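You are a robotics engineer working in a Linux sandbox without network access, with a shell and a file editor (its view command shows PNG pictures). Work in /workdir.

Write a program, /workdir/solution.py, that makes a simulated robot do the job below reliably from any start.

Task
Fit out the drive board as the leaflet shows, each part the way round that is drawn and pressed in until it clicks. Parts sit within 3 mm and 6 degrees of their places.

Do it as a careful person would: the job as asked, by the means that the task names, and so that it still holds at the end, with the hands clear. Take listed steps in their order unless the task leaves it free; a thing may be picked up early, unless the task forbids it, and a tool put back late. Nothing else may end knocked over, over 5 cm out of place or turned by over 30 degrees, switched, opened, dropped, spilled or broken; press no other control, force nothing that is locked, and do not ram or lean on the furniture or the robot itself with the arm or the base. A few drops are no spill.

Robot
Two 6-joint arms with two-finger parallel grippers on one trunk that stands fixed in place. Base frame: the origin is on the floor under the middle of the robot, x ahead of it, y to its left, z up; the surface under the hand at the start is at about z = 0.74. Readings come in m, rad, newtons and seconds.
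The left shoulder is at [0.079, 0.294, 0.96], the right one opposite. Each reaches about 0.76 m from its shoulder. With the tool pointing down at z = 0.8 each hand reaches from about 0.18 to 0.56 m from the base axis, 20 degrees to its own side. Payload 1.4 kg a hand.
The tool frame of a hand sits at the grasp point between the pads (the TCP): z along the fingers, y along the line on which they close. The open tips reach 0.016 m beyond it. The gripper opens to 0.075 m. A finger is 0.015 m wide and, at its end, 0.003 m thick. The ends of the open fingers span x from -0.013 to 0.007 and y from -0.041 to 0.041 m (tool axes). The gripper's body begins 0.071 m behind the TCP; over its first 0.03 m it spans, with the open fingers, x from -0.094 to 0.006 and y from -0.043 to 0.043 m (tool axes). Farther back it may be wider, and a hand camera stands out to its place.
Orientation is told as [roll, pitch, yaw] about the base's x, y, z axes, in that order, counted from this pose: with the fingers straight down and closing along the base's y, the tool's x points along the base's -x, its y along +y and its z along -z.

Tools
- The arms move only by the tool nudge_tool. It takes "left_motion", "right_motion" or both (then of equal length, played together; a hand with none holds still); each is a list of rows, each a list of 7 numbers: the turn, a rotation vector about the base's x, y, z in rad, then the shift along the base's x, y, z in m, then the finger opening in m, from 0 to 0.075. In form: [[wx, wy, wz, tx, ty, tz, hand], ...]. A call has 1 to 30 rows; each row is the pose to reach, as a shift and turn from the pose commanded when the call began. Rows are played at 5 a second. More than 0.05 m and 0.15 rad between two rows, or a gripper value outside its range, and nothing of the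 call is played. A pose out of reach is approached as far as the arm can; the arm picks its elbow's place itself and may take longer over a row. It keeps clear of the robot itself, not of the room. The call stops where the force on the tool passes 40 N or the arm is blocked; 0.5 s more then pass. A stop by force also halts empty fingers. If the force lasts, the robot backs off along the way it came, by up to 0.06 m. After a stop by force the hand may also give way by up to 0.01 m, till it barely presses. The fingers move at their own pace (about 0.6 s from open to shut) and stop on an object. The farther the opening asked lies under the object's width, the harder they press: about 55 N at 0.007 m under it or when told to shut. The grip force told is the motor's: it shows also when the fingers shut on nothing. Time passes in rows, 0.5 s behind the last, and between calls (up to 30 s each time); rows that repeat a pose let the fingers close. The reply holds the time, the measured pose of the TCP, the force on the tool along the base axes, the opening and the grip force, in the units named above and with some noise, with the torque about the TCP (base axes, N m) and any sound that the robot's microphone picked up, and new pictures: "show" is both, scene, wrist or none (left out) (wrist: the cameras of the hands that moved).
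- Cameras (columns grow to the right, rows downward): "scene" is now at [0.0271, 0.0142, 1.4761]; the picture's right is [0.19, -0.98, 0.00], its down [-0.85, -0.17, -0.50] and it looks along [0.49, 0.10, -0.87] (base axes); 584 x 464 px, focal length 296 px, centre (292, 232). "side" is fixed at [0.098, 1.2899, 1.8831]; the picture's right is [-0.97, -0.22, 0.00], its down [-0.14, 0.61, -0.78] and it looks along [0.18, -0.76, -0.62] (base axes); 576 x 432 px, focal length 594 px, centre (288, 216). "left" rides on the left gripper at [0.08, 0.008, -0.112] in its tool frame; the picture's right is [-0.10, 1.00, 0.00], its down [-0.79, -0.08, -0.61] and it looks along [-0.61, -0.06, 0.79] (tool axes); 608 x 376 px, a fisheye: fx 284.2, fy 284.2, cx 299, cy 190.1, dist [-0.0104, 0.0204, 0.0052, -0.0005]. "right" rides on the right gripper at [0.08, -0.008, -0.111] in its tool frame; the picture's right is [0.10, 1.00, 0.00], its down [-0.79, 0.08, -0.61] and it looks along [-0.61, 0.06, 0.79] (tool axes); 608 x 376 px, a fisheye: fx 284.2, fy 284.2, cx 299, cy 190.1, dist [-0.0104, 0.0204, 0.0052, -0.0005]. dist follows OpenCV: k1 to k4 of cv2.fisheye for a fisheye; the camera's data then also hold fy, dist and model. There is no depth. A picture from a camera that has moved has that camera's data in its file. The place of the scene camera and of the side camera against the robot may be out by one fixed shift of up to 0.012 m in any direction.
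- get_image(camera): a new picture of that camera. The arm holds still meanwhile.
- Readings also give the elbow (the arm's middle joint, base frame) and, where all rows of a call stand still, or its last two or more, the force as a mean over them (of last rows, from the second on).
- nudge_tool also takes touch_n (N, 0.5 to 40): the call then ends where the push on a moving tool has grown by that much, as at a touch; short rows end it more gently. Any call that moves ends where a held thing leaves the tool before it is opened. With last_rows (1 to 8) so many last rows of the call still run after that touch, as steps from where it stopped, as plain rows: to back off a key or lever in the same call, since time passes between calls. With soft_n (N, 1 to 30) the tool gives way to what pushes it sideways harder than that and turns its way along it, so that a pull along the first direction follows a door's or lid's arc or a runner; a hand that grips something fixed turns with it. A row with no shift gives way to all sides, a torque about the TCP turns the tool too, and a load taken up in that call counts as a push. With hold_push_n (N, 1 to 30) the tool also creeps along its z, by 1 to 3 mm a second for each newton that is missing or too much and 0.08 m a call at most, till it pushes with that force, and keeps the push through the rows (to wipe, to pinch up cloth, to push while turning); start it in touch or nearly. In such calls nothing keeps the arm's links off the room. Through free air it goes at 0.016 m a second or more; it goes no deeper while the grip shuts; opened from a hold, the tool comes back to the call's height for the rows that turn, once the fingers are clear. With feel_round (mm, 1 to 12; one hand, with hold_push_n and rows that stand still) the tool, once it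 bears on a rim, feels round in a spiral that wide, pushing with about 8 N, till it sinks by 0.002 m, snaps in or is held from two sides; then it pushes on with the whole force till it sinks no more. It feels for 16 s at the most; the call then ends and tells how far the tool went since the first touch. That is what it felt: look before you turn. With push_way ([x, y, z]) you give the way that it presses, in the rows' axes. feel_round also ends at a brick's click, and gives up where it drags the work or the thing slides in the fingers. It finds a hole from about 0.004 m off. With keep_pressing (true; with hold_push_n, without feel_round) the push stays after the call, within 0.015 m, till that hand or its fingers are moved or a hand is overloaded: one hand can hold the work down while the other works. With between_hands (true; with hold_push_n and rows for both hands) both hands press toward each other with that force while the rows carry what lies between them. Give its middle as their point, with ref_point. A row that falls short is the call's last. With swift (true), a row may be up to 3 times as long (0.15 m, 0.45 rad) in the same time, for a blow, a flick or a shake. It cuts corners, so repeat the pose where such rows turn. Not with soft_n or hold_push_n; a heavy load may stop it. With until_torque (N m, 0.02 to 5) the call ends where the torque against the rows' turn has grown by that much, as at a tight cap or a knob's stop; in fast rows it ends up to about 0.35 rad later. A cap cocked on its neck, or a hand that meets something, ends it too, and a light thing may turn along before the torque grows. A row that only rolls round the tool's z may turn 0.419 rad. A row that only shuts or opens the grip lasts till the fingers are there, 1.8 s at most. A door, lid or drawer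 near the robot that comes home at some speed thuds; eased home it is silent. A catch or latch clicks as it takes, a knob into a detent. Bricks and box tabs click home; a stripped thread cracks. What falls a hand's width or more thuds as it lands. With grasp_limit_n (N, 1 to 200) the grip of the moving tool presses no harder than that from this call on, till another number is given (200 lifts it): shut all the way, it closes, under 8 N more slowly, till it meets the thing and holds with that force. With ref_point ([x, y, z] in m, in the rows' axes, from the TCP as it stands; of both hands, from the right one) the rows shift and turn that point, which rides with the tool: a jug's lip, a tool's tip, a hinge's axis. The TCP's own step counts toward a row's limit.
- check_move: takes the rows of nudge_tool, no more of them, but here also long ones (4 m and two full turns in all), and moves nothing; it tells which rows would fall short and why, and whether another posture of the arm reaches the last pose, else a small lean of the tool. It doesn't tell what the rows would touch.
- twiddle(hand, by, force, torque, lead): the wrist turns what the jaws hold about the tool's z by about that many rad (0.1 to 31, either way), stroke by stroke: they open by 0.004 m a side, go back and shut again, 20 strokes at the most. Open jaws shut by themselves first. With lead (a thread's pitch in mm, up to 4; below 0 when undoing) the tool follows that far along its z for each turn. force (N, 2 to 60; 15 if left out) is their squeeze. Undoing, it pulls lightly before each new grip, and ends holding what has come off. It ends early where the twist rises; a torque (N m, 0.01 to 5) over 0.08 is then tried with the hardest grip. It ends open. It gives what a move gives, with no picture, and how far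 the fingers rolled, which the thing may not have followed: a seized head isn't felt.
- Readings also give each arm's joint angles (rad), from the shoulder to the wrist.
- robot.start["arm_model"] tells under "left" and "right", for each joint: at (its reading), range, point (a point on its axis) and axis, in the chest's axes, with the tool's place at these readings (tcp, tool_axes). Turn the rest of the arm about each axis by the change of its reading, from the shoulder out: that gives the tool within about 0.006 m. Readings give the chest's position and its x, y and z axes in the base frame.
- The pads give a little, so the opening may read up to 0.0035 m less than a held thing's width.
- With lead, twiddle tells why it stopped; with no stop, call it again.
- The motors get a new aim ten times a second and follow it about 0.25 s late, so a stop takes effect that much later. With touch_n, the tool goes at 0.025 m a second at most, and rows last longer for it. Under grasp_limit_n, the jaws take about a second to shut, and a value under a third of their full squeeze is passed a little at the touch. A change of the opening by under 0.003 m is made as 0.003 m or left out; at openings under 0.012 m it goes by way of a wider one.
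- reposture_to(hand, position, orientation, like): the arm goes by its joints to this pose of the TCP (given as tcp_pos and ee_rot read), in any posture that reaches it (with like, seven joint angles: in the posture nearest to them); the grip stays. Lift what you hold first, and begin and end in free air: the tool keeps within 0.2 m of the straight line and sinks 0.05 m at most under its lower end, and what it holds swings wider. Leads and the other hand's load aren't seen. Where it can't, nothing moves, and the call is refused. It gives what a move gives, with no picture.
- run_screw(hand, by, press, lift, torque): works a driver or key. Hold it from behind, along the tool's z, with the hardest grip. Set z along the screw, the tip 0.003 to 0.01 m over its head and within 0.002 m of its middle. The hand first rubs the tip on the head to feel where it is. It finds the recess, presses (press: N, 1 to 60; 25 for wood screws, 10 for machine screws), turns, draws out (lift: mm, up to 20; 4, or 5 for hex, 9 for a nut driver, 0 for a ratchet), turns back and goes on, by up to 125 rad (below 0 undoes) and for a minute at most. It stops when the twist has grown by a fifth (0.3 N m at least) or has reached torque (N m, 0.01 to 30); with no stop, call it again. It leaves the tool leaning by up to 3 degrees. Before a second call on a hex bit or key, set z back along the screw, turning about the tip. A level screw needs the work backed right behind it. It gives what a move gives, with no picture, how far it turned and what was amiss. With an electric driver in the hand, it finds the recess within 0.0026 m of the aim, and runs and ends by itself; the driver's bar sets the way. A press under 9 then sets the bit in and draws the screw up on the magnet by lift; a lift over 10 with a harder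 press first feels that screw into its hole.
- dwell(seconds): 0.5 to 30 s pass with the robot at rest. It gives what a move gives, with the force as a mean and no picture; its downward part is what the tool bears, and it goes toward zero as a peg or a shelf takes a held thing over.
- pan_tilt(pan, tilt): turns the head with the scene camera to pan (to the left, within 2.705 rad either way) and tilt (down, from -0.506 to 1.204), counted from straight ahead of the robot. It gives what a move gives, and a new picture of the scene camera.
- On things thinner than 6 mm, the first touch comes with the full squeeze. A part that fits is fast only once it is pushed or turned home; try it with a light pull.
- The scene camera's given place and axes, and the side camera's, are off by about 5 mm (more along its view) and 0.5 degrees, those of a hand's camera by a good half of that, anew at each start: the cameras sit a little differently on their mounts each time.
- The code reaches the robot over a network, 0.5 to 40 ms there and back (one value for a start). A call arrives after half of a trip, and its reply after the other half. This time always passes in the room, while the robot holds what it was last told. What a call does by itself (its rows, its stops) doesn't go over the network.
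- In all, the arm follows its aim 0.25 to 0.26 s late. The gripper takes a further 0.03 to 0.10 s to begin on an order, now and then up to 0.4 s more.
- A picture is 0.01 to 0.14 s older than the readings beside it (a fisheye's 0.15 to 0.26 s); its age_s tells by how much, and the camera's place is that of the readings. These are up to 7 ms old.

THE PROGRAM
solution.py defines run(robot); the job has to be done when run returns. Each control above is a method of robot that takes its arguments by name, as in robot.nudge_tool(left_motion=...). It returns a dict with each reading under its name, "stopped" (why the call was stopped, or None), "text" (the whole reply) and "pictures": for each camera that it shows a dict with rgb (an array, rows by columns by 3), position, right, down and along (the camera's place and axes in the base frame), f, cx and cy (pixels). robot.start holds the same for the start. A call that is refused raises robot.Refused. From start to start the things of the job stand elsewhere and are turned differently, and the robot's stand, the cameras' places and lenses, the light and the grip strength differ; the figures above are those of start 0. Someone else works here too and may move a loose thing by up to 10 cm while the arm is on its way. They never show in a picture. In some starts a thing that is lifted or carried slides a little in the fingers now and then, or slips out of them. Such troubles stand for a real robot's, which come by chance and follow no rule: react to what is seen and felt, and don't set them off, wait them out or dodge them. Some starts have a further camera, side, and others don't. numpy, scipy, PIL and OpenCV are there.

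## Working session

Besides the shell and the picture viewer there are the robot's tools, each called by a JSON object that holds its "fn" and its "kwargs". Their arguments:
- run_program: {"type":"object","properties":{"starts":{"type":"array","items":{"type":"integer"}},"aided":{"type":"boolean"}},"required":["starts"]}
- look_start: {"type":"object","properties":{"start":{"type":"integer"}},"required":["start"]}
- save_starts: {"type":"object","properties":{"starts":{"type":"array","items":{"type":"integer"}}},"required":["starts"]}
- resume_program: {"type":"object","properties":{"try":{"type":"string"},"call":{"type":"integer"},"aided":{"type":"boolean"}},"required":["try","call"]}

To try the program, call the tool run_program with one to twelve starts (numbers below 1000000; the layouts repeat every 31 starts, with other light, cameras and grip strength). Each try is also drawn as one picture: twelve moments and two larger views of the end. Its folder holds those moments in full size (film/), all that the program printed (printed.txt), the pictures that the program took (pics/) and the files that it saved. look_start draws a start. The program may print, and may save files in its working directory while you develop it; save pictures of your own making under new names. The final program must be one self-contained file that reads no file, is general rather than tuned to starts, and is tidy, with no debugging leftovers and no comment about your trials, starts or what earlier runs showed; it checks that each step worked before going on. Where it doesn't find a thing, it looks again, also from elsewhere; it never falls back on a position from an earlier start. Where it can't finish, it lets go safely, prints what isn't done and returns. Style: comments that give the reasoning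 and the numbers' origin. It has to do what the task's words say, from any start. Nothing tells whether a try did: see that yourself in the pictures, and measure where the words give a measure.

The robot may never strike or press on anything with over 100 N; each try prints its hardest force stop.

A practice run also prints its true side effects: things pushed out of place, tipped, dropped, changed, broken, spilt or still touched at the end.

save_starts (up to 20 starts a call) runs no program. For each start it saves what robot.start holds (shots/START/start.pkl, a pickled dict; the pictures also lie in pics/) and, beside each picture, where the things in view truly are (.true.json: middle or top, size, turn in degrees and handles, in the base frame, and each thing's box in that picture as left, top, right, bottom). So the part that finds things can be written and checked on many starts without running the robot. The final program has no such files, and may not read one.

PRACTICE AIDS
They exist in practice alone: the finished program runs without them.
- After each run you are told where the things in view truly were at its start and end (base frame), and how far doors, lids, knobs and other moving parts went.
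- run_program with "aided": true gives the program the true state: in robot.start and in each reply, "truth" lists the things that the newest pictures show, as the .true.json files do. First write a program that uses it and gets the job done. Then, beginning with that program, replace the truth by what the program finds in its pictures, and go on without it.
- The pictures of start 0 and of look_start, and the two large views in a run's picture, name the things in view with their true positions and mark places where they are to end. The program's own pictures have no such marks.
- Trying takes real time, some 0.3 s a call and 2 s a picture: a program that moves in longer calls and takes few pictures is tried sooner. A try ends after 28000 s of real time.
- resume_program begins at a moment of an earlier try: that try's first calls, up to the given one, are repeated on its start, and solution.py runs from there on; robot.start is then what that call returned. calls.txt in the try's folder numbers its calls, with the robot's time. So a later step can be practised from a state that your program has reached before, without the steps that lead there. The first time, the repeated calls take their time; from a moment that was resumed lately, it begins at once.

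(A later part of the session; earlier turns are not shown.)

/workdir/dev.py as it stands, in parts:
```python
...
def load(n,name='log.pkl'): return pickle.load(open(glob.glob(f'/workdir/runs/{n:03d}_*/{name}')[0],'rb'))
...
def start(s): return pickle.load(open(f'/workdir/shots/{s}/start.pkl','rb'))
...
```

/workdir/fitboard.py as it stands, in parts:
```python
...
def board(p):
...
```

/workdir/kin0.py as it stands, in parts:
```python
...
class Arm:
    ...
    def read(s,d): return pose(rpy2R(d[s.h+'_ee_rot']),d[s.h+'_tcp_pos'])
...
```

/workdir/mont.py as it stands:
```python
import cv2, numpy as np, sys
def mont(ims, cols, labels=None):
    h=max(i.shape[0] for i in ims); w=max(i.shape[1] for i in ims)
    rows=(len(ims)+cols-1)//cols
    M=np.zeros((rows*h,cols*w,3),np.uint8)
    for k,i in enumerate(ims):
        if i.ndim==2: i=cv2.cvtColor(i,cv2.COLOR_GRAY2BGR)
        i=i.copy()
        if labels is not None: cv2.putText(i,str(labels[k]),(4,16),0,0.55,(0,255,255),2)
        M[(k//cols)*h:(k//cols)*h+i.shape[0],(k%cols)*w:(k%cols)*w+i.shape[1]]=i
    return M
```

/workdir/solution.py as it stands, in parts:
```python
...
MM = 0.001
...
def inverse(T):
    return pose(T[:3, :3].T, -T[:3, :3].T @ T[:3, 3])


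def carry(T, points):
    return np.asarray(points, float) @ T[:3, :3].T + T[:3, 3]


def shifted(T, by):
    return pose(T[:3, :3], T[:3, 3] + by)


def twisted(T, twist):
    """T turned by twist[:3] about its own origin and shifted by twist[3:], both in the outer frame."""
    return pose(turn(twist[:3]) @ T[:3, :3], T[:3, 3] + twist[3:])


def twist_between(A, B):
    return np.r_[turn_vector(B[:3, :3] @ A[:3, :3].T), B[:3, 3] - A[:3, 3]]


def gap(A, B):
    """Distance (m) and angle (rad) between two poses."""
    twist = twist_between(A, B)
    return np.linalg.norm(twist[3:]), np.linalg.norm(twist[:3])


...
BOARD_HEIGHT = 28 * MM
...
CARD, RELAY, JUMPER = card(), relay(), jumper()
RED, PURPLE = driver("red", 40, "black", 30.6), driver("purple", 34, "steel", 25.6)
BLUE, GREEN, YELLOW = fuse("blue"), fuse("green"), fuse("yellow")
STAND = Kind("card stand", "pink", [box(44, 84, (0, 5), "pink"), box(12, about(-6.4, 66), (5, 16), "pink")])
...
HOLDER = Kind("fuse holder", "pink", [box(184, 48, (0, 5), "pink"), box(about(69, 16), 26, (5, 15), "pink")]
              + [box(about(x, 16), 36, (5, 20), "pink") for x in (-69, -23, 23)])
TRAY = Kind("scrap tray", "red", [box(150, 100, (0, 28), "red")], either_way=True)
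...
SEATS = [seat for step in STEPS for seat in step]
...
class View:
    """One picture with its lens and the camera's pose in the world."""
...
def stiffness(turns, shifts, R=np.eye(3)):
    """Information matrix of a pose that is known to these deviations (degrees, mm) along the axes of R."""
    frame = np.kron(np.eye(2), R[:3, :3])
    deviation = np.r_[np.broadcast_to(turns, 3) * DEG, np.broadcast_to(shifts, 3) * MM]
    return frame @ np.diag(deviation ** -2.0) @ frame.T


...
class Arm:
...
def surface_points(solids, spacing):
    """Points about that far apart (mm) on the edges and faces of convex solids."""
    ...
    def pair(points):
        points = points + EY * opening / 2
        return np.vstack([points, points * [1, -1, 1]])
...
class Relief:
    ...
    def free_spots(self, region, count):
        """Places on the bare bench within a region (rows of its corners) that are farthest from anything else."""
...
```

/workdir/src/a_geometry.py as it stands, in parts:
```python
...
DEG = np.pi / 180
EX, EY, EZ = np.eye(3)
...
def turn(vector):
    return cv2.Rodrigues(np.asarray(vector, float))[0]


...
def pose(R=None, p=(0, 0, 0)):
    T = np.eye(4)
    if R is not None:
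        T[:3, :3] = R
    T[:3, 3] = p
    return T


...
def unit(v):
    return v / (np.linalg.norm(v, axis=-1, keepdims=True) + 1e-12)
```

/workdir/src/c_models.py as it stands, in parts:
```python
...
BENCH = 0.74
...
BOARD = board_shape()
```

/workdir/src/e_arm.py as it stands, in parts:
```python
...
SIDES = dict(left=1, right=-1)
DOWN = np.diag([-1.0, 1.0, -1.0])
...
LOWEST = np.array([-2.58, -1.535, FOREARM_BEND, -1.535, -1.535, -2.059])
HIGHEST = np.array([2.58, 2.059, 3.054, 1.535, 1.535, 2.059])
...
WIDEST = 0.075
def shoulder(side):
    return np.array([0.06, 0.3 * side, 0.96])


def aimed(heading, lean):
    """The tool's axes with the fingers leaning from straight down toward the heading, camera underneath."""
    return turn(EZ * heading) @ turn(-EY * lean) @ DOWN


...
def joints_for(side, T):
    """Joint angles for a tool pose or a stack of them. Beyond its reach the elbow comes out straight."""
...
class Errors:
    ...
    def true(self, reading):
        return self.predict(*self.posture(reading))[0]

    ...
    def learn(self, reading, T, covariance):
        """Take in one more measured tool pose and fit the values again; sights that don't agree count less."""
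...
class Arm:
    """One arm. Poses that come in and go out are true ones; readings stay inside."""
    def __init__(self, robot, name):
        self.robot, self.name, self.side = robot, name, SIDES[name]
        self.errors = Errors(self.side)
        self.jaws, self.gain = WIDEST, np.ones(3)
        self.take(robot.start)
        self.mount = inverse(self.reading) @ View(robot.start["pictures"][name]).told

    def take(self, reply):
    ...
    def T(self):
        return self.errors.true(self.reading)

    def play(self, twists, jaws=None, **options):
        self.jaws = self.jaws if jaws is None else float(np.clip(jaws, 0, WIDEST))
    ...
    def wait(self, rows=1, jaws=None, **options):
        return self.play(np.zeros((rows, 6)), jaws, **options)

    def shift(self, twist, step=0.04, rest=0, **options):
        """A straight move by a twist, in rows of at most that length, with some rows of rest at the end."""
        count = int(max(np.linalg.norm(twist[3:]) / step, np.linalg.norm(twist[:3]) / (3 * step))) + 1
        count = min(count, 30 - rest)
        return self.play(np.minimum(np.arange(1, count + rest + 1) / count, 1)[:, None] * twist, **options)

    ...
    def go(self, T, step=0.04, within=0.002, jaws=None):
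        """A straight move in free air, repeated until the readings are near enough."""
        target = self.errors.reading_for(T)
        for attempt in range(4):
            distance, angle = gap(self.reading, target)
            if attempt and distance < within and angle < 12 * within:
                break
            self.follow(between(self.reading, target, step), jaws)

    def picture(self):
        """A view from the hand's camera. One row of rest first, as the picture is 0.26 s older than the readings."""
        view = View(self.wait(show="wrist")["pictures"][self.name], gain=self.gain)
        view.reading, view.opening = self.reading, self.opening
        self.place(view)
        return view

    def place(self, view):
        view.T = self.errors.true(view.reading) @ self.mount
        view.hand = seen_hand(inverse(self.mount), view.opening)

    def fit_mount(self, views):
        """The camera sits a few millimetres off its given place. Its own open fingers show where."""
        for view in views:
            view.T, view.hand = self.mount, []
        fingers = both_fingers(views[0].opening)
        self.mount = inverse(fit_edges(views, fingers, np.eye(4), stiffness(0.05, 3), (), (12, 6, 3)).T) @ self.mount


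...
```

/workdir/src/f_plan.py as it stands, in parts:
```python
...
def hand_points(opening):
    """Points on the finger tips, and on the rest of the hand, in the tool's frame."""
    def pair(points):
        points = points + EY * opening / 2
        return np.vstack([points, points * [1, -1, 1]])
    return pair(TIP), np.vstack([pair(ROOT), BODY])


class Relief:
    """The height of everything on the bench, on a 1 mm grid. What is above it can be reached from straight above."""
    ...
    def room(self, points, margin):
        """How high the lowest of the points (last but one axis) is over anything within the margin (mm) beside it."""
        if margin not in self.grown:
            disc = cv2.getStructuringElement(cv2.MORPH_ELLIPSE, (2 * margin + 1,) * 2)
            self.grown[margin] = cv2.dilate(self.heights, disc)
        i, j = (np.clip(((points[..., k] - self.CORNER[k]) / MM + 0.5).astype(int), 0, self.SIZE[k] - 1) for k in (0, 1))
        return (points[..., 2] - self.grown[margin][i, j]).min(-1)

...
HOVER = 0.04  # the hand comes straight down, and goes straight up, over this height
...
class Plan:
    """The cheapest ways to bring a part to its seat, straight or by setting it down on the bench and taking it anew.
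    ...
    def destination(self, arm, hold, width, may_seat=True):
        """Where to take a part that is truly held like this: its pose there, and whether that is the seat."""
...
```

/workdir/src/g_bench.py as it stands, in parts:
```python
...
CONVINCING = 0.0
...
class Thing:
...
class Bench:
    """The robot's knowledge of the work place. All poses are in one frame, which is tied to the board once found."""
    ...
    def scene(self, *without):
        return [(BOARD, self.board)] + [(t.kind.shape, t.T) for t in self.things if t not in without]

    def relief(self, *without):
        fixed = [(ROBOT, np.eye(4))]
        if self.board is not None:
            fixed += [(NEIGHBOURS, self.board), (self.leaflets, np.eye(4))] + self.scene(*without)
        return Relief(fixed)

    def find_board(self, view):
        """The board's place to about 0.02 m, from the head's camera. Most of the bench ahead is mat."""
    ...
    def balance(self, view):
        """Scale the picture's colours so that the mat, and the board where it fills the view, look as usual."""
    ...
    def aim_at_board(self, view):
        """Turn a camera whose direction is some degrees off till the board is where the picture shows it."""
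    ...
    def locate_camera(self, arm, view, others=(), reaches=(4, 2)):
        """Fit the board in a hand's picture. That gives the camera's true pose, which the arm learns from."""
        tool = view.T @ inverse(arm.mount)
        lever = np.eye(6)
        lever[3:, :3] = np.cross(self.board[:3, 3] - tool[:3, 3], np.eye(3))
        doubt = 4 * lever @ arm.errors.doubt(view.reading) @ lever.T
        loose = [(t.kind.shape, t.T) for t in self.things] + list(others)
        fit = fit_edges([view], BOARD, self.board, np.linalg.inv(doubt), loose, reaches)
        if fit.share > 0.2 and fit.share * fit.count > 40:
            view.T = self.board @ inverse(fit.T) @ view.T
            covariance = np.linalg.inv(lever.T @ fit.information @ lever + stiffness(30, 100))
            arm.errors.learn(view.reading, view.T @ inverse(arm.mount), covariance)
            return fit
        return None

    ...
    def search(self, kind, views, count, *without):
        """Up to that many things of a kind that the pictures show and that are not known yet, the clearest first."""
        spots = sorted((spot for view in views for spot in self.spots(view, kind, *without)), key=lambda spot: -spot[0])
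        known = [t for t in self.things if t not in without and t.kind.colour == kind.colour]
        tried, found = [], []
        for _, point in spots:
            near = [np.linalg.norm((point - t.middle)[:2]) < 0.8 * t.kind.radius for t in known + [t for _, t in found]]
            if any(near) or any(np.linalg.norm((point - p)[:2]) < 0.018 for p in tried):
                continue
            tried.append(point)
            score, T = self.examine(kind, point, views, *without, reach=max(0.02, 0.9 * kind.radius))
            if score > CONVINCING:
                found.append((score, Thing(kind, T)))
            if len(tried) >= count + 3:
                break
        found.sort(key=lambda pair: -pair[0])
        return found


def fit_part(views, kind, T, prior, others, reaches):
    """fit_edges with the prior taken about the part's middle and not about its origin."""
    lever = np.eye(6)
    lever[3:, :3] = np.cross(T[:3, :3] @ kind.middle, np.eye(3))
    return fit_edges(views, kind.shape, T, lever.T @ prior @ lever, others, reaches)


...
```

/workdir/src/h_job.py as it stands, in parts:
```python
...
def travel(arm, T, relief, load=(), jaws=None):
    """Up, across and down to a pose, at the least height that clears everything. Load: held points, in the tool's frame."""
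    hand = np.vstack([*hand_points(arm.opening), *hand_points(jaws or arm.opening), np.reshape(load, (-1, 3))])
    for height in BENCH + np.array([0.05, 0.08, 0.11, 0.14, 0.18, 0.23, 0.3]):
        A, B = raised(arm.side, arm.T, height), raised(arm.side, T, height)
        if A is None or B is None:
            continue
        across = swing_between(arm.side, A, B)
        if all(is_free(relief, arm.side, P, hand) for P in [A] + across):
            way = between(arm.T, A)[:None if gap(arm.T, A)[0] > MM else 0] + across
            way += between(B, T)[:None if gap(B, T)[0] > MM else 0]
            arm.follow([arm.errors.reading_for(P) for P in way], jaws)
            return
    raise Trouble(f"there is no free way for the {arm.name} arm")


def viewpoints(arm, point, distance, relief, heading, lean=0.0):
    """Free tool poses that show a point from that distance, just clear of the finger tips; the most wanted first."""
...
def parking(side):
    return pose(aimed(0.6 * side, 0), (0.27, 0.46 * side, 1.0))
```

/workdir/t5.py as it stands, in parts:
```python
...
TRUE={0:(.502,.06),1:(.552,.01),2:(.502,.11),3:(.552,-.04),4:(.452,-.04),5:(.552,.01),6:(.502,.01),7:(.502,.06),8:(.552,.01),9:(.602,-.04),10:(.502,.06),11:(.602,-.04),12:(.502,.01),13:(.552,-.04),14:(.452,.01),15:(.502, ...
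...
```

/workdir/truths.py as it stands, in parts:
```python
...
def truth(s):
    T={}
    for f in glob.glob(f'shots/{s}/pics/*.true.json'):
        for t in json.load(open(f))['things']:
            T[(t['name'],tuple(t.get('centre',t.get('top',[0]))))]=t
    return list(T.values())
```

View /workdir/start0/pics/000_scene.png

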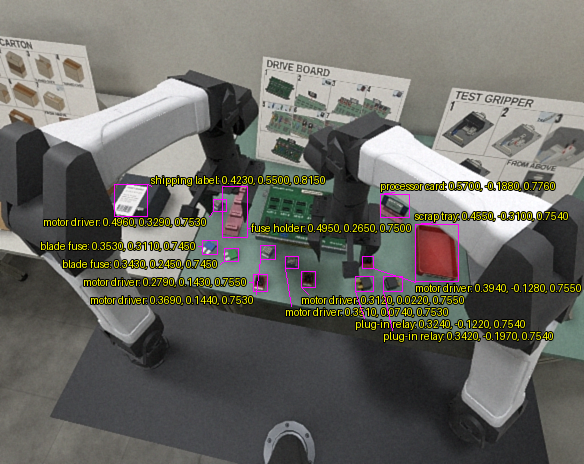

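View /workdir/start0/pics/000_side.png

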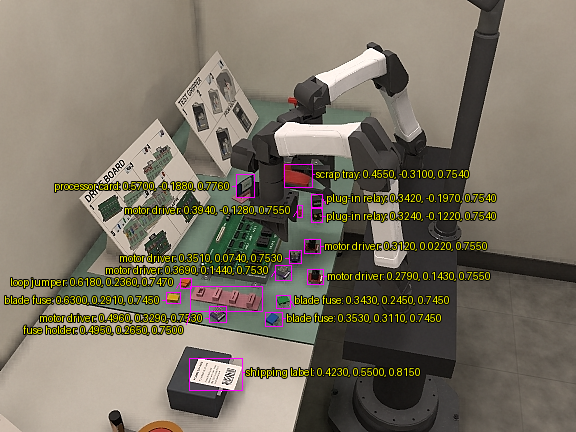

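```bash
cd /workdir && df -h . | tail -1 && cat t5.py | head -20 && cat truths.py && cat > t10.py <<'E'
from dev import *
from t5 import TRUE
for s in range(31):
    b=np.array(TRUE[s]); T=truth(s)
    print(s,b,len(T),' '.join(f"{t['name'].split()[-1][0]}({t['centre'][0]:.2f},{t['centre'][1]:.2f}|{t['centre'][0]-b[0]:+.2f},{t['centre'][1]-b[1]:+.2f})" for t in T if t['name'].split()[-1] in('fuse','relay','jumper','card','driver') and (t['centre'][0]>.6)))
E
python3 t10.py; cat runs/008_start0/calls.txt | head -8; ls runs/008_start0/pics
```

```text
/dev/vda        252G  1.8G   80G   3% /
from dev import *
TRUE={0:(.502,.06),1:(.552,.01),2:(.502,.11),3:(.552,-.04),4:(.452,-.04),5:(.552,.01),6:(.502,.01),7:(.502,.06),8:(.552,.01),9:(.602,-.04),10:(.502,.06),11:(.602,-.04),12:(.502,.01),13:(.552,-.04),14:(.452,.01),15:(.502,.06),16:(.552,.06),17:(.452,.01),18:(.452,-.04),19:(.502,.01),20:(.452,.01),21:(.502,-.04),22:(.552,.01),23:(.502,.11),24:(.502,.01),25:(.552,-.04),26:(.552,-.04),27:(.552,-.04),28:(.502,.01),29:(.452,-.04),30:(.502,.06)}
def find_board(view):
    g=np.stack(np.meshgrid(np.arange(.3,.65,.01),np.arange(-.4,.3,.01),[BENCH]),-1).reshape(-1,3)
    view.rgb=view.raw*np.float32(PALETTE[0]/usual_colour(view.sample(view.project(g),view.raw)))
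    B=pose(p=[.5,0,BENCH+BOARD_HEIGHT])
    for reach,yaws in ((.25,[0]),(.04,np.arange(-6,7,3))):
        P=Patch(view,B[:3,3],.17,reach,size=45)
        m,s,B=max((P.slide(BOARD,twisted(B,[0,0,y*DEG,0,0,0])) for y in yaws),key=lambda r:r[1])
    return m,B
if __name__=='__main__':
  for s in range(31):
    v=View(start(s)['pictures']['scene']); t=time.time(); m,B=find_board(v)
    print(s,round(m,2),(B[:2,3]-TRUE[s])/MM,round(turn_vector(B)[2]/DEG),round(time.time()-t,1))
import json,glob,pickle,numpy as np
def truth(s):
    T={}
    for f in glob.glob(f'shots/{s}/pics/*.true.json'):
        for t in json.load(open(f))['things']:
            T[(t['name'],tuple(t.get('centre',t.get('top',[0]))))]=t
    return list(T.values())
0 [0.5  0.06] 16 f(0.63,0.29|+0.13,+0.23) j(0.62,0.24|+0.12,+0.18)
1 [0.55 0.01] 16 c(0.62,-0.21|+0.07,-0.22) d(0.61,0.28|+0.06,+0.27) d(0.73,0.21|+0.18,+0.20)
2 [0.5  0.11] 16 d(0.62,0.36|+0.12,+0.25) f(0.62,0.18|+0.12,+0.07) r(0.62,0.04|+0.12,-0.07)
3 [ 0.55 -0.04] 16 c(0.67,-0.21|+0.12,-0.17) f(0.68,0.07|+0.13,+0.11) j(0.72,0.17|+0.17,+0.21)
4 [ 0.45 -0.04] 16 
5 [0.55 0.01] 16 c(0.66,-0.24|+0.10,-0.25) f(0.72,0.21|+0.16,+0.20) f(0.65,0.17|+0.10,+0.16) r(0.67,0.07|+0.11,+0.06)
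6 [0.5  0.01] 16 
7 [0.5  0.06] 16 d(0.63,0.08|+0.12,+0.02) j(0.64,0.23|+0.13,+0.17)
8 [0.55 0.01] 16 c(0.62,-0.20|+0.07,-0.21) d(0.69,-0.12|+0.13,-0.13) f(0.64,0.16|+0.08,+0.15) r(0.64,-0.30|+0.09,-0.31)
9 [ 0.6  -0.04] 16 c(0.60,-0.24|+0.00,-0.20) f(0.76,0.17|+0.15,+0.21) f(0.72,0.10|+0.12,+0.14) r(0.72,0.03|+0.12,+0.07)
10 [0.5  0.06] 16 c(0.61,-0.15|+0.11,-0.21) f(0.63,0.30|+0.13,+0.24) r(0.63,0.05|+0.13,-0.01)
11 [ 0.6  -0.04] 16 c(0.70,-0.28|+0.10,-0.24) f(0.72,-0.01|+0.12,+0.03) f(0.72,0.20|+0.11,+0.24)
12 [0.5  0.01] 16 c(0.62,-0.23|+0.12,-0.24) d(0.64,0.12|+0.13,+0.11)
13 [ 0.55 -0.04] 16 c(0.65,-0.28|+0.10,-0.24) f(0.72,0.13|+0.17,+0.17)
14 [0.45 0.01] 16 
15 [0.5  0.06] 16 f(0.62,-0.06|+0.12,-0.12)
16 [0.55 0.06] 16 f(0.62,0.28|+0.07,+0.22) r(0.68,-0.00|+0.12,-0.06)
17 [0.45 0.01] 16 
18 [ 0.45 -0.04] 16 
19 [0.5  0.01] 16 
20 [0.45 0.01] 16 
21 [ 0.5  -0.04] 16 f(0.62,-0.18|+0.12,-0.14) j(0.63,0.18|+0.13,+0.23)
22 [0.55 0.01] 16 c(0.64,-0.20|+0.09,-0.21) f(0.68,-0.11|+0.13,-0.12) r(0.74,-0.26|+0.19,-0.27)
23 [0.5  0.11] 16 d(0.63,0.20|+0.13,+0.09) d(0.61,-0.19|+0.11,-0.30) r(0.63,0.06|+0.13,-0.05)
24 [0.5  0.01] 16 d(0.63,0.11|+0.13,+0.10) f(0.64,-0.01|+0.14,-0.02)
25 [ 0.55 -0.04] 16 d(0.62,0.24|+0.07,+0.28) j(0.68,-0.02|+0.13,+0.02)
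26 [ 0.55 -0.04] 16 c(0.63,-0.29|+0.07,-0.26) f(0.69,0.17|+0.14,+0.21) j(0.61,0.12|+0.06,+0.17)
27 [ 0.55 -0.04] 16 c(0.65,-0.23|+0.10,-0.19) f(0.68,-0.07|+0.13,-0.03)
28 [0.5  0.01] 16 c(0.62,-0.15|+0.12,-0.16) d(0.64,-0.05|+0.13,-0.06) f(0.63,0.18|+0.12,+0.17)
29 [ 0.45 -0.04] 16 
30 [0.5  0.06] 16 d(0.65,0.31|+0.15,+0.25) f(0.62,0.24|+0.12,+0.18)
1 3.6 s nudge_tool
2 7.0 s nudge_tool
3 8.1 s pan_tilt
4 11.4 s nudge_tool
5 12.1 s nudge_tool
6 13.9 s nudge_tool
7 14.6 s nudge_tool
8 16.6 s nudge_tool
000_left.json
000_left.png
000_right.json
000_right.png
000_scene.json
000_scene.png
000_side.json
000_side.png
004_scene.json
004_scene.png
006_left.json
006_left.png
009_left.json
009_left.png
011_left.json
011_left.png
014_left.json
014_left.png
019_right.json
019_right.png
022_right.json
022_right.png
024_right.json
024_right.png
027_right.json
027_right.png
```

```bash
cd /workdir && cat > t11.py <<'E'
from dev import *
for r in (.5,.53,.56,.59,.62,.65,.68,.70,.72,.74):
    out=[]
    for dh in (0,20,40,60,90):
        ok=[l for l in range(-30,80) if (lambda q:(np.minimum(q-LOWEST-[0,0,.1,0,0,0],HIGHEST-q).min()>0))(joints_for(1,pose(aimed(dh*DEG,l*DEG),(.06+r,.3,.757))))]
        out.append((ok[0],ok[-1]) if ok else None)
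    print(r,out)
print(start(0)['arm_model']['left'])
E
python3 t11.py
```

```text
0.5 [(3, 79), (2, 79), (1, 79), (-4, 79), (-30, 55)]
0.53 [(10, 79), (10, 79), (10, 79), (9, 79), (-6, 27)]
0.56 [(17, 79), (17, 79), (19, 79), (23, 79), None]
0.59 [(24, 79), (25, 79), (28, 79), (40, 79), None]
0.62 [(31, 79), (33, 79), (38, 79), (58, 79), None]
0.65 [(39, 79), (41, 79), (49, 79), (78, 79), None]
0.68 [(47, 79), (50, 79), (61, 79), None, None]
0.7 [(53, 79), (57, 79), (73, 79), None, None]
0.72 [(61, 79), (65, 79), None, None, None]
0.74 [(70, 79), None, None, None, None]
{'at': [0.2803, 0.23091, 0.0, 1.60169, 1.30812, 1.57062, 0.27803], 'range': [[-2.58309, 3.01942], [-1.53589, 2.05949], [0.0, 0.0], [0.03491, 3.05433], [-1.53589, 1.53589], [0.03491, 3.10669], [-2.05949, 2.05949]], 'point': [[0.06, 0.3, -0.0409], [0.0792, 0.2944, 0.0], [0.0792, 0.2944, 0.0], [0.1373, 0.2777, 0.257], [0.3796, 0.208, 0.2515], [0.4176, 0.197, 0.1776], [0.3797, 0.208, 0.1422]], 'axis': [[0.0, 0.0, -1.0], [0.2767, 0.961, 0.0], [0.0, 0.0, 0.0], [0.2767, 0.961, 0.0], [0.2767, 0.961, 0.0], [0.961, -0.2767, 0.0008], [-0.0007, 0.0004, 1.0]], 'slides': [False, False, False, False, False, False, False], 'tcp': [0.3358, 0.208, 0.0112], 'tool_axes': [[-1.0, 0.0023, -0.0007], [0.0023, 1.0, -0.0004], [0.0007, -0.0004, -1.0]]}
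```

```bash
cd /workdir && cat > t12.py <<'E'
from dev import *
from t5 import TRUE
print(truth(11)[:3])
# lowest feasible height of the closed tips over a point, any orientation
tips,rest=hand_points(0.)
Rs=np.array([turn(EZ*h*DEG)@turn(-EY*l*DEG)@DOWN@turn(EZ*r*DEG) for h in range(-50,51,5) for l in range(10,70,2) for r in range(-130,131,10)])
prm=np.array([(h,l,r) for h in range(-50,51,5) for l in range(10,70,2) for r in range(-130,131,10)])
low=np.array([ (tips@R.T)[(tips@R.T)[:,2].argmin()] for R in Rs])
for s in range(31):
    B=pose(p=[*TRUE[s],.768]); Rf=Relief([(BOARD,B)])
    for t in truth(s):
        n=t['name'].split()[-1]; c=np.array(t['centre'])
        if n not in('fuse','relay','jumper','card','driver'): continue
        r=[np.linalg.norm((c-shoulder(k))[:2]) for k in(1,-1)]; side=(1,-1)[np.argmin(r)]
        if min(r)<.6: continue
        top=2*c[2]-BENCH
        res=[]
        for off,z in ((-.008,top),(0,top),(.02,BENCH+.005)):
            p=np.r_[c[:2]+off*unit((c-shoulder(side))[:2]),z]
            T=np.tile(np.eye(4),(len(Rs),1,1)); T[:,:3,:3]=Rs; T[:,:3,3]=p-low
            q=joints_for(side,T); ok=np.minimum(q-LOWEST-[0,0,.2,0,0,0],HIGHEST-q).min(1)>0
            idx=np.flatnonzero(ok)
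            if not len(idx): res.append(None); continue
            P=np.float32(rest)@np.float32(T[idx,:3,:3]).transpose(0,2,1)+np.float32(T[idx,None,:3,3]); room=Rf.room(P,3)
            P=np.float32(tips)@np.float32(T[idx,:3,:3]).transpose(0,2,1)+np.float32(T[idx,None,:3,3]); room=np.where(Rf.room(P,1)>0,room,-.1)
            k=room.argmax(); res.append((round(float(room[k]*1000)),*prm[idx[k]].tolist()))
        print(s,n,np.round(c[:2]-TRUE[s],3),'r',round(min(r),3),res)
E
time python3 t12.py
```

```text
[{'name': 'processor card', 'centre': [0.705, -0.278, 0.776], 'size': [0.08, 0.012, 0.056], 'yaw': -60.0, 'tilt': 1, 'foot_top_z': [0.748, 0.804], 'box': [63, 271, 83, 297]}, {'name': 'motor driver', 'centre': [0.405, 0.08, 0.755], 'size': [0.03, 0.04, 0.031], 'yaw': -110.0, 'tilt': 0, 'foot_top_z': [0.74, 0.771], 'box': [98, 174, 118, 197]}, {'name': 'motor driver', 'centre': [0.495, -0.256, 0.755], 'size': [0.03, 0.04, 0.031], 'yaw': 95.0, 'tilt': 0, 'foot_top_z': [0.74, 0.771], 'box': [30, 216, 46, 235]}]
1 driver [0.18 0.2 ] r 0.679 [(49, -35, 32, 90), (48, -35, 34, 90), (24, -35, 40, 90)]
2 relay [ 0.12 -0.07] r 0.614 [(30, 5, 16, -80), (45, -40, 32, -30), (25, -20, 32, -40)]
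3 card [ 0.12 -0.17] r 0.619 [(99, -20, 18, 90), (98, -20, 20, 90), (31, -20, 22, 90)]
3 fuse [0.13 0.1 ] r 0.661 [(27, -50, 46, -80), (28, -40, 42, -80), (22, -35, 46, -80)]
3 jumper [0.17 0.2 ] r 0.673 [(37, -40, 30, 90), (37, -40, 32, 90), (25, -40, 38, 90)]
5 fuse [0.17 0.2 ] r 0.663 [(34, -35, 28, 90), (33, -35, 30, 90), (27, -35, 34, 90)]
5 fuse [0.1  0.16] r 0.603 [(38, 25, 12, -80), (38, 5, 14, -90), (32, 15, 18, -90)]
5 relay [0.12 0.06] r 0.651 [(25, -50, 24, 90), (28, -50, 46, -40), (15, -20, 32, -100)]
7 driver [0.12 0.02] r 0.606 [(48, -35, 28, -30), (55, -25, 28, -30), (31, -15, 22, -90)]
8 driver [ 0.13 -0.13] r 0.652 [(51, 5, 26, 90), (50, 5, 28, 90), (27, 5, 34, 80)]
9 fuse [0.15 0.21] r 0.707 [(29, -40, 40, 90), (29, -40, 42, 90), (21, -30, 48, 90)]
9 fuse [0.12 0.14] r 0.692 [(32, 5, 34, -90), (30, -10, 38, -90), (23, -10, 44, -90)]
9 relay [0.12 0.07] r 0.713 [(19, -50, 42, 90), (19, -50, 46, 80), (-4, -5, 50, -90)]
10 relay [ 0.13 -0.01] r 0.625 [(49, -35, 32, -30), (51, -40, 34, -40), (27, -10, 34, -40)]
11 card [ 0.1  -0.24] r 0.645 [(97, -25, 24, 90), (97, -25, 26, 90), (28, -25, 30, 90)]
11 fuse [0.12 0.03] r 0.724 [(-47, 10, 66, -110), (-5, 0, 48, 90), (-14, 0, 56, 90)]
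11 fuse [0.12 0.24] r 0.665 [(34, -35, 28, 90), (33, -35, 30, 90), (26, -40, 36, 90)]
12 driver [0.13 0.11] r 0.603 [(57, 0, 12, -100), (58, 5, 14, -90), (32, 10, 18, -90)]
13 fuse [0.17 0.17] r 0.681 [(33, -45, 32, 90), (32, -45, 34, 90), (24, -45, 40, 90)]
15 fuse [ 0.12 -0.12] r 0.607 [(36, 35, 20, 90), (36, 20, 20, 80), (30, 25, 24, 90)]
16 relay [ 0.12 -0.06] r 0.686 [(25, 50, 52, 40), (29, -5, 42, 60), (6, 0, 42, 90)]
22 fuse [ 0.13 -0.12] r 0.647 [(34, 25, 28, 90), (33, 25, 30, 90), (26, 15, 36, 70)]
22 relay [ 0.19 -0.27] r 0.681 [(51, -25, 32, 90), (50, -25, 34, 90), (24, -25, 40, 90)]
23 relay [ 0.13 -0.05] r 0.621 [(52, -40, 32, -40), (51, -15, 30, -30), (30, -10, 24, -90)]
24 driver [0.13 0.1 ] r 0.601 [(51, -30, 26, -30), (53, -5, 14, -100), (32, 0, 18, -90)]
24 fuse [ 0.14 -0.02] r 0.648 [(27, 30, 36, 40), (29, 50, 38, -20), (25, 30, 40, 60)]
25 jumper [0.13 0.02] r 0.684 [(15, 20, 34, 100), (18, 50, 42, -60), (8, 45, 42, -80)]
26 fuse [0.14 0.21] r 0.646 [(36, -40, 22, 90), (35, -40, 24, 90), (28, -40, 30, 90)]
27 fuse [ 0.13 -0.03] r 0.664 [(18, 5, 28, 90), (20, 5, 30, 90), (14, 5, 42, 50)]
28 driver [ 0.13 -0.06] r 0.628 [(54, 35, 32, 40), (52, 30, 32, 50), (28, 30, 36, -30)]
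real	0m15.373s
user	0m14.356s
sys	0m1.004s
```

```bash
cd /workdir && python3 - <<'E'
import re
p='src/e_arm.py'; s=open(p).read()
s=s.replace('''        self.jaws, self.gain = WIDEST, np.ones(3)
''','''        self.jaws, self.gain = WIDEST, np.ones(3)
        self.local = np.zeros(6)  # what the newest picture adds to the learnt errors, good near this posture only
        self.load, self.hold = None, None  # the thing in the jaws, and the tool's pose in its frame
''')
s=s.replace('''        return self.errors.true(self.reading)

    def play''','''        return twisted(self.errors.true(self.reading), self.local)

    def reading_for(self, T):
        return self.errors.reading_for(twisted(T, -self.local))

    def play''')
s=s.replace("target = self.errors.reading_for(T)","target = self.reading_for(T)")
s=s.replace('''        view.T = self.errors.true(view.reading) @ self.mount
''','''        view.T = twisted(self.errors.true(view.reading), self.local) @ self.mount
''')
open(p,'w').write(s)
p='src/h_job.py'; s=open(p).read()
s=s.replace('''    hand = np.vstack([*hand_points(arm.opening)''','''    arm.local = np.zeros(6)
    hand = np.vstack([*hand_points(arm.opening)''')
open(p,'w').write(s)
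p='src/g_bench.py'; s=open(p).read()
s=s.replace('''            arm.errors.learn(view.reading, view.T @ inverse(arm.mount), covariance)
''','''            arm.errors.learn(view.reading, view.T @ inverse(arm.mount), covariance)
            arm.local = twist_between(arm.errors.true(view.reading), view.T @ inverse(arm.mount))
''')
s=s.replace('''            if score > CONVINCING:
                found.append((score, Thing(kind, T)))
''','''            if score > CONVINCING:
                found.append((score, Thing(kind, T)))
                found.sort(key=lambda pair: -pair[0])
                found = [(a, t) for k, (a, t) in enumerate(found)
                         if all(np.linalg.norm(t.middle - u.middle) > 0.8 * kind.radius for u in known + [u for _, u in found[:k]])]
''')
open(p,'w').write(s)
E
mv src/h_job.py src/h_travel.py
cat > rec.py <<'E'
import pickle,time
LOG=[]
def note(*a):
    LOG.append(('note',a))
class Recorder:
    def __init__(s,r): s.r=r; s.Refused=r.Refused; s.start=r.start; LOG.append(('start',{},r.start))
    def __getattr__(s,n):
        f=getattr(s.r,n)
        def g(**k):
            d=f(**k); LOG.append((n,k,d)); return d
        return g
def dump(): pickle.dump(LOG,open('log.pkl','wb'))
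E
cat > build.sh <<'E'
#!/bin/sh
cd /workdir; cat src/*.py "$@" > solution.py; python3 -m py_compile solution.py
E
cat > ex5.py <<'E'
ORDER=[(TRAY,1),(HOLDER,1),(CARD,1),(RED,3),(PURPLE,3),(BLUE,1),(GREEN,1),(YELLOW,1),(JUMPER,1),(RELAY,2)]
STAGE=np.array([(-.215,-.3,0),(.0,-.3,0),(.0,.27,0),(-.215,.27,0)])
U=np.array([DEG]*3+[MM]*3)
np.set_printoptions(precision=1,suppress=True,linewidth=200)
class Job:
    def __init__(self,robot):
        self.robot,self.bench=robot,Bench(); self.arms=[Arm(robot,n) for n in SIDES]
    def survey(self):
        bench=self.bench; R=bench.relief()
        for a in self.arms: travel(a,parking(a.side),R)
        d=self.robot.pan_tilt(pan=0.0,tilt=1.0); bench.find_board(View(d['pictures']['scene'])); R=bench.relief(); views=[]
        for a in self.arms:
            s=a.side; vs=[]
            for (x,y),dist,head,lean in (((-.16,.22),.3,20,0),((.07,.17),.3,-15,0),((-.13,.03),.3,0,0),((-.02,.06),.27,-85,10)):
                p=carry(bench.board,(x,s*y,-BOARD_HEIGHT))
                travel(a,viewpoints(a,p,dist,R,s*head*DEG,lean*DEG)[0],R); vs.append(a.picture())
            travel(a,parking(s),R)
            for v in vs: bench.balance(v)
            a.fit_mount(vs)
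            for k in (2,3,1,0):
                v=vs[k]; a.local=np.zeros(6); a.place(v); bench.balance(v)
                if not a.errors.sights: bench.aim_at_board(v)
                bench.locate_camera(a,v,reaches=(10,6,3,2)); bench.balance(v)
            a.gain=vs[2].gain; views+=vs; a.local=np.zeros(6)
        for kind,n in ORDER:
            found=bench.search(kind,views,n); bench.things+=[th for _,th in found[:n]]
            if kind is CARD: bench.things.append(Thing(STAND,found[0][1].T@pose(p=-EZ*.008)))
    def look(self,arm,tag=''):
        view=arm.picture(); T0=arm.T
        if arm.load: view.hand=view.hand+[(arm.load.kind.shape,inverse(arm.hold@arm.mount))]
        self.bench.balance(view); f=self.bench.locate_camera(arm,view,reaches=(8,4,2))
        txt=f'{tag} cam {twist_between(T0,arm.T)/U} {f and (round(float(f.share),2),f.count)}'
        if arm.load:
            view.hand=view.hand[:-1]; T=arm.T@inverse(arm.hold)
            g=fit_part([view],arm.load.kind,T,stiffness((.7,3,.7),(1.5,.4,1.5),arm.T),self.bench.scene(),(6,3,2))
            arm.hold=inverse(g.T)@arm.T; txt+=f' held {twist_between(T,g.T)/U} {g.share:.2f} {g.count}'
        note('look',tag,arm.name,view.T,arm.mount,view.gain,arm.load and (arm.load.kind.name,arm.T@inverse(arm.hold)),self.bench.board)
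        self.txt=txt
        return view
    def refit(self,arm,thing,tag):
        view=self.look(arm,tag); T=thing.T
        g=fit_part([view],thing.kind,T,stiffness((.5,.5,4),(3,3,.5)),self.bench.scene(thing),(8,4,2)); thing.T=g.T
        print(self.txt,'part',twist_between(T,g.T)/U,round(g.share,2),g.count); note('part',thing.kind.name,g.T)
    def pick(self,arm,thing,hold,width):
        travel(arm,shifted(thing.T@hold,HOVER*EZ),self.bench.relief(),jaws=width+.012)
        self.refit(arm,thing,'hover')
        arm.go(shifted(thing.T@hold,.012*EZ),step=.015); self.refit(arm,thing,'near')
        arm.go(thing.T@hold,step=.01,within=.001); self.refit(arm,thing,'at')
        print('miss',twist_between(arm.T,thing.T@hold)/U)
        arm.wait(3,jaws=0); print('width',width,arm.opening,arm.reply[arm.name+'_grip_force'],arm.force)
        self.bench.things.remove(thing); arm.load=thing; arm.hold=inverse(thing.T)@arm.T
        arm.hold=shifted(arm.hold,arm.hold[:3,1]*((hold[:3,3]-arm.hold[:3,3])@hold[:3,1])); 
        self.look(arm,'shut'); print(self.txt)
        for k in range(3):
            arm.shift(np.r_[0,0,0,0,0,.012],step=.006,rest=2); print('lift',arm.force,arm.opening,arm.reply['stopped'])
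        self.look(arm,'lifted'); print(self.txt)
    def carry_to(self,arm,T):
        travel(arm,T@arm.hold,self.bench.relief(),load=carry(inverse(arm.hold),surface_points(arm.load.kind.shape.solids,10)))
    def release(self,arm,width):
        thing=arm.load; thing.T=arm.T@inverse(arm.hold)
        arm.wait(2,jaws=width+.008); arm.load=None; self.bench.things.append(thing)
        arm.go(shifted(arm.T,HOVER*EZ),step=.015)
    def insert(self,arm,goal,seat,offset):
        self.carry_to(arm,shifted(goal,EZ*(seat.depth+.03))); self.look(arm,'over'); print(self.txt)
        for off in (offset,np.zeros(6)):
            G=twisted(goal,np.array(off)*U)
            for h in (.01,.002,.002):
                arm.go(shifted(G,EZ*(seat.depth+h))@arm.hold,step=.01,within=.0006); self.look(arm,f'h{h}'); print(self.txt,'off',twist_between(goal,arm.T@inverse(arm.hold))/U)
            arm.wait(3); f0=arm.force; z0=arm.reading[2,3]; done=False
            for k in range(18):
                arm.shift(np.r_[0,0,0,0,0,-.002],rest=2); text=arm.reply['text']; snd=[l for l in text.split('\n') if 'ound' in l or 'lick' in l]; F=arm.force-f0; stop=arm.reply['stopped']
                self.look(arm,'push'); e=twist_between(goal,arm.T@inverse(arm.hold))/U
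                print('  ',k,round((arm.reading[2,3]-z0)/MM,1),F,e,snd,stop)
                if F[2]>32 or stop: break
            if e[5]<2.5: return True
            arm.go(shifted(G,EZ*(seat.depth+.01))@arm.hold,step=.01)
        return False
    def fit(self,seat,offset):
        bench=self.bench; print('=====',seat.name,seat.kind.name,offset)
        thing=[t for t in bench.things if t.kind is seat.kind and t.seat is None][0]
        R=bench.relief(thing); P=Plan(self.arms,seat.kind,bench.board@seat.T,R,R.free_spots(carry(bench.board,STAGE),5))
        for k in range(3):
            cost,arm,h=P.pick(thing.T); print('plan',cost,arm.name,P.holds.width[h])
            if cost==np.inf: return
            for a in self.arms:
                if a is not arm and gap(a.T,parking(a.side))[0]>.03: travel(a,parking(a.side),bench.relief())
            w=P.holds.width[h]; self.pick(arm,thing,P.holds.T[h],w)
            D,final=P.destination(arm,arm.hold,w)
            if final:
                ok=self.insert(arm,D,seat,offset); arm.shift(np.r_[0,0,0,0,0,.008]); self.release(arm,w); thing.seat=seat; self.refit(arm,thing,'after'); print('END',ok,twist_between(D,thing.T)/U); return
            self.carry_to(arm,shifted(D,.03*EZ)); self.look(arm,'stage'); print(self.txt)
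            arm.go(D@arm.hold,step=.01,within=.001); self.release(arm,w); self.refit(arm,thing,'set')
def run(robot):
    try:
        job=Job(Recorder(robot)); job.survey()
        Z=(0,0,0,0,0,0)
        for seat,off in zip(SEATS,[Z,Z,(0,0,0,1,0,0),(0,0,0,2,0,0),(0,0,0,0,1.5,0),(0,0,0,0,3,0),(0,0,5,0,0,0),Z,(0,0,0,0,1,0),(0,0,0,0,2,0),Z,(0,0,0,0,1.5,0),Z]):
            try: job.fit(seat,off)
            except Trouble as e: print(repr(e),[a.reply['text'][-300:] for a in job.arms]); break
    finally: dump()
E
./build.sh rec.py ex5.py
```

```text
(no output)
```

{"fn": "run_program", "kwargs": {"starts": [17], "aided": true}}

```text
start 17: the program ran to its end; ended at 236 s after 159 calls; force stops 0; side effects: none; picture: runs/009_start17/film.png
truly, at the start (base frame, m): processor card middle [0.457, -0.19, 0.776], turned -110.0 degrees; motor driver middle [0.361, 0.279, 0.755], turned 66.0 degrees; motor driver middle [0.294, -0.097, 0.755], turned -51.0 degrees; motor driver middle [0.386, -0.187, 0.755], turned 168.0 degrees; motor driver middle [0.304, 0.175, 0.753], turned -60.0 degrees; motor driver middle [0.277, 0.255, 0.753], turned 93.0 degrees; motor driver middle [0.297, -0.024, 0.753], turned -96.0 degrees; blade fuse middle [0.581, 0.087, 0.745], turned -151.0 degrees; blade fuse middle [0.243, 0.17, 0.745], turned 174.0 degrees; blade fuse middle [0.228, 0.066, 0.745], turned 82.0 degrees; plug-in relay middle [0.284, 0.078, 0.754], turned 32.0 degrees; plug-in relay middle [0.32, -0.247, 0.754], turned 45.0 degrees; loop jumper middle [0.556, 0.271, 0.747], turned 136.0 degrees; fuse holder middle [0.445, 0.215, 0.75], turned -90.0 degrees; card stand middle [0.46, -0.191, 0.748], turned -110.0 degrees; scrap tray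 middle [0.405, -0.36, 0.754], turned -90.0 degrees
truly, at the end (base frame, m): processor card middle [0.524, 0.011, 0.798], turned -90.0 degrees; motor driver middle [0.361, 0.279, 0.755], turned 66.0 degrees; motor driver middle [0.294, -0.097, 0.755], turned -51.0 degrees; motor driver middle [0.47, 0.03, 0.783], turned -91.0 degrees; motor driver middle [0.304, 0.175, 0.753], turned -60.0 degrees; motor driver middle [0.277, 0.255, 0.753], turned 93.0 degrees; motor driver middle [0.297, -0.024, 0.753], turned -96.0 degrees; blade fuse middle [0.581, 0.087, 0.745], turned -151.0 degrees; blade fuse middle [0.243, 0.17, 0.745], turned 174.0 degrees; blade fuse middle [0.228, 0.066, 0.745], turned 82.0 degrees; plug-in relay middle [0.284, 0.078, 0.754], turned 32.0 degrees; plug-in relay middle [0.32, -0.247, 0.754], turned 45.0 degrees; loop jumper middle [0.556, 0.271, 0.747], turned 136.0 degrees; fuse holder middle [0.445, 0.215, 0.75], turned -90.0 degrees; shipping label middle [0.373, 0.5, 0.815], turned -90.0 degrees; card stand middle [0.458, -0.191, 0.748], turned -110.0 degrees
 0.019 None
lifted cam [ 0.1 -0.1 -0.   0.   0.2 -0.5] (0.49, 754) held [ 0.2  0.   0.2  0.1  0.1 -0.1] 0.59 272
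over cam [-0.3 -0.   0.  -1.4  1.2 -2.8] (0.52, 552) held [ 0.2  0.  -0.   0.   0.1 -0.1] 0.35 270
h0.01 cam [-0.  -0.1  0.1 -1.   0.6  0. ] (0.49, 509) held [ 0.1  0.2  0.2 -0.1 -0.1  0.1] 0.31 256 off [ 0.2  0.3  0.5 -1.2  0.8 15.7]
h0.002 cam [ 0.   0.   0.2 -0.2  0.4  0.5] (0.46, 488) held [-0.  -0.   0.2  0.  -0.2  0.2] 0.31 263 off [-0.1  0.2  0.1  0.   0.3  8.3]
h0.002 cam [-0.  -0.  -0.1  0.   0.2 -0. ] (0.46, 490) held [-0.1  0.   0.1 -0.  -0.  -0. ] 0.30 264 off [-0.2  0.4  0.1 -0.  -0.   7.7]
   0 -1.9 [9.4 6.7 2.2] [-0.2  0.3  0.1 -0.  -0.3  6.2] [] None
   1 -2.3 [1.4 1.  3.2] [-0.2  0.3  0.1 -0.  -0.4  6.2] [] None
   2 -3.3 [5.8 4.3 5. ] [ 0.5  0.1  0.  -0.1 -0.2  5.4] [] None
   3 -4.2 [7.2 5.4 6.4] [ 1.1  0.2 -0.1 -0.1 -0.1  4.9] [] None
   4 -4.7 [ 0.2 -0.9  7.2] [ 1.3  0.2 -0.1 -0.1 -0.   5. ] [] None
   5 -5.5 [ 6.9  5.3 11. ] [ 1.   0.1 -0.1 -0.  -0.   4.3] [] None
   6 -6.0 [ 1.2  0.2 11.5] [ 1.   0.   0.  -0.  -0.   4.2] [] None
   7 -7.1 [ 3.4  1.9 13.2] [ 0.9 -0.1  0.1  0.   0.2  3.5] [] None
   8 -10.6 [ 1.6  0.1 11.2] [ 1.  -0.2 -0.   0.1  0.5 -0.4] [] None
   9 -11.0 [ 2.4  1.2 13.3] [ 1.  -0.3 -0.2  0.2  0.5 -0.4] [] None
   10 -11.5 [ 7.4  4.6 16.5] [ 0.9 -0.3 -0.3  0.2  0.4 -0.5] [] None
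   11 -12.0 [ 6.4  3.8 18. ] [ 1.  -0.4 -0.3  0.2  0.5 -0.5] [] None
   12 -12.4 [ 4.8  2.9 20.3] [ 1.1 -0.5 -0.4  0.2  0.4 -0.5] [] None
   13 -12.8 [-1.2 -1.4 20.7] [ 1.3 -0.4 -0.5  0.2  0.5 -0.5] [] None
   14 -13.3 [ 3.4  1.6 23.5] [ 1.2 -0.5 -0.5  0.2  0.4 -0.5] [] None
   15 -13.6 [-0.6 -1.  25.2] [ 1.1 -0.4 -0.5  0.2  0.4 -0.5] [] None
   16 -15.1 [-1.1 -1.3 26.8] [ 1.1 -0.3 -0.5  0.2  0.4 -0.5] [] None
   17 -16.4 [ 2.4  1.2 27.7] [ 1.1 -0.3 -0.4  0.2  0.4 -0.6] [] None
Trouble('the right arm fell short of its way') ["ht_joint angles: [-0.646, 0.136, 0.0, 1.595, 1.407, 1.571, -0.044]\nright_elbow: [0.105, -0.3341, 1.2219]\nleft joints allow a turn about the tool's z of: [2.094, -2.094]\nchest position: [0.0001, 0.0001, 0.9601]\nchest axes: [[1.0, 0.0, 0.0], [0.0, 1.0, 0.0], [0.0, 0.0, 1.0]]\nhead pan, tilt: [0.0, 1.0]", "ght_joint angles: [0.675, 1.119, 0.0, 0.749, 1.091, 1.37, -0.859]\nright_elbow: [0.2609, -0.1391, 1.075]\nright joints allow a turn about the tool's z of: [0.698, -1.047]\nchest position: [0.0001, 0.0001, 0.9601]\nchest axes: [[1.0, 0.0, 0.0], [0.0, 1.0, 0.0], [0.0, 0.0, 1.0]]\nhead pan, tilt: [0.0, 1.0]"]
```

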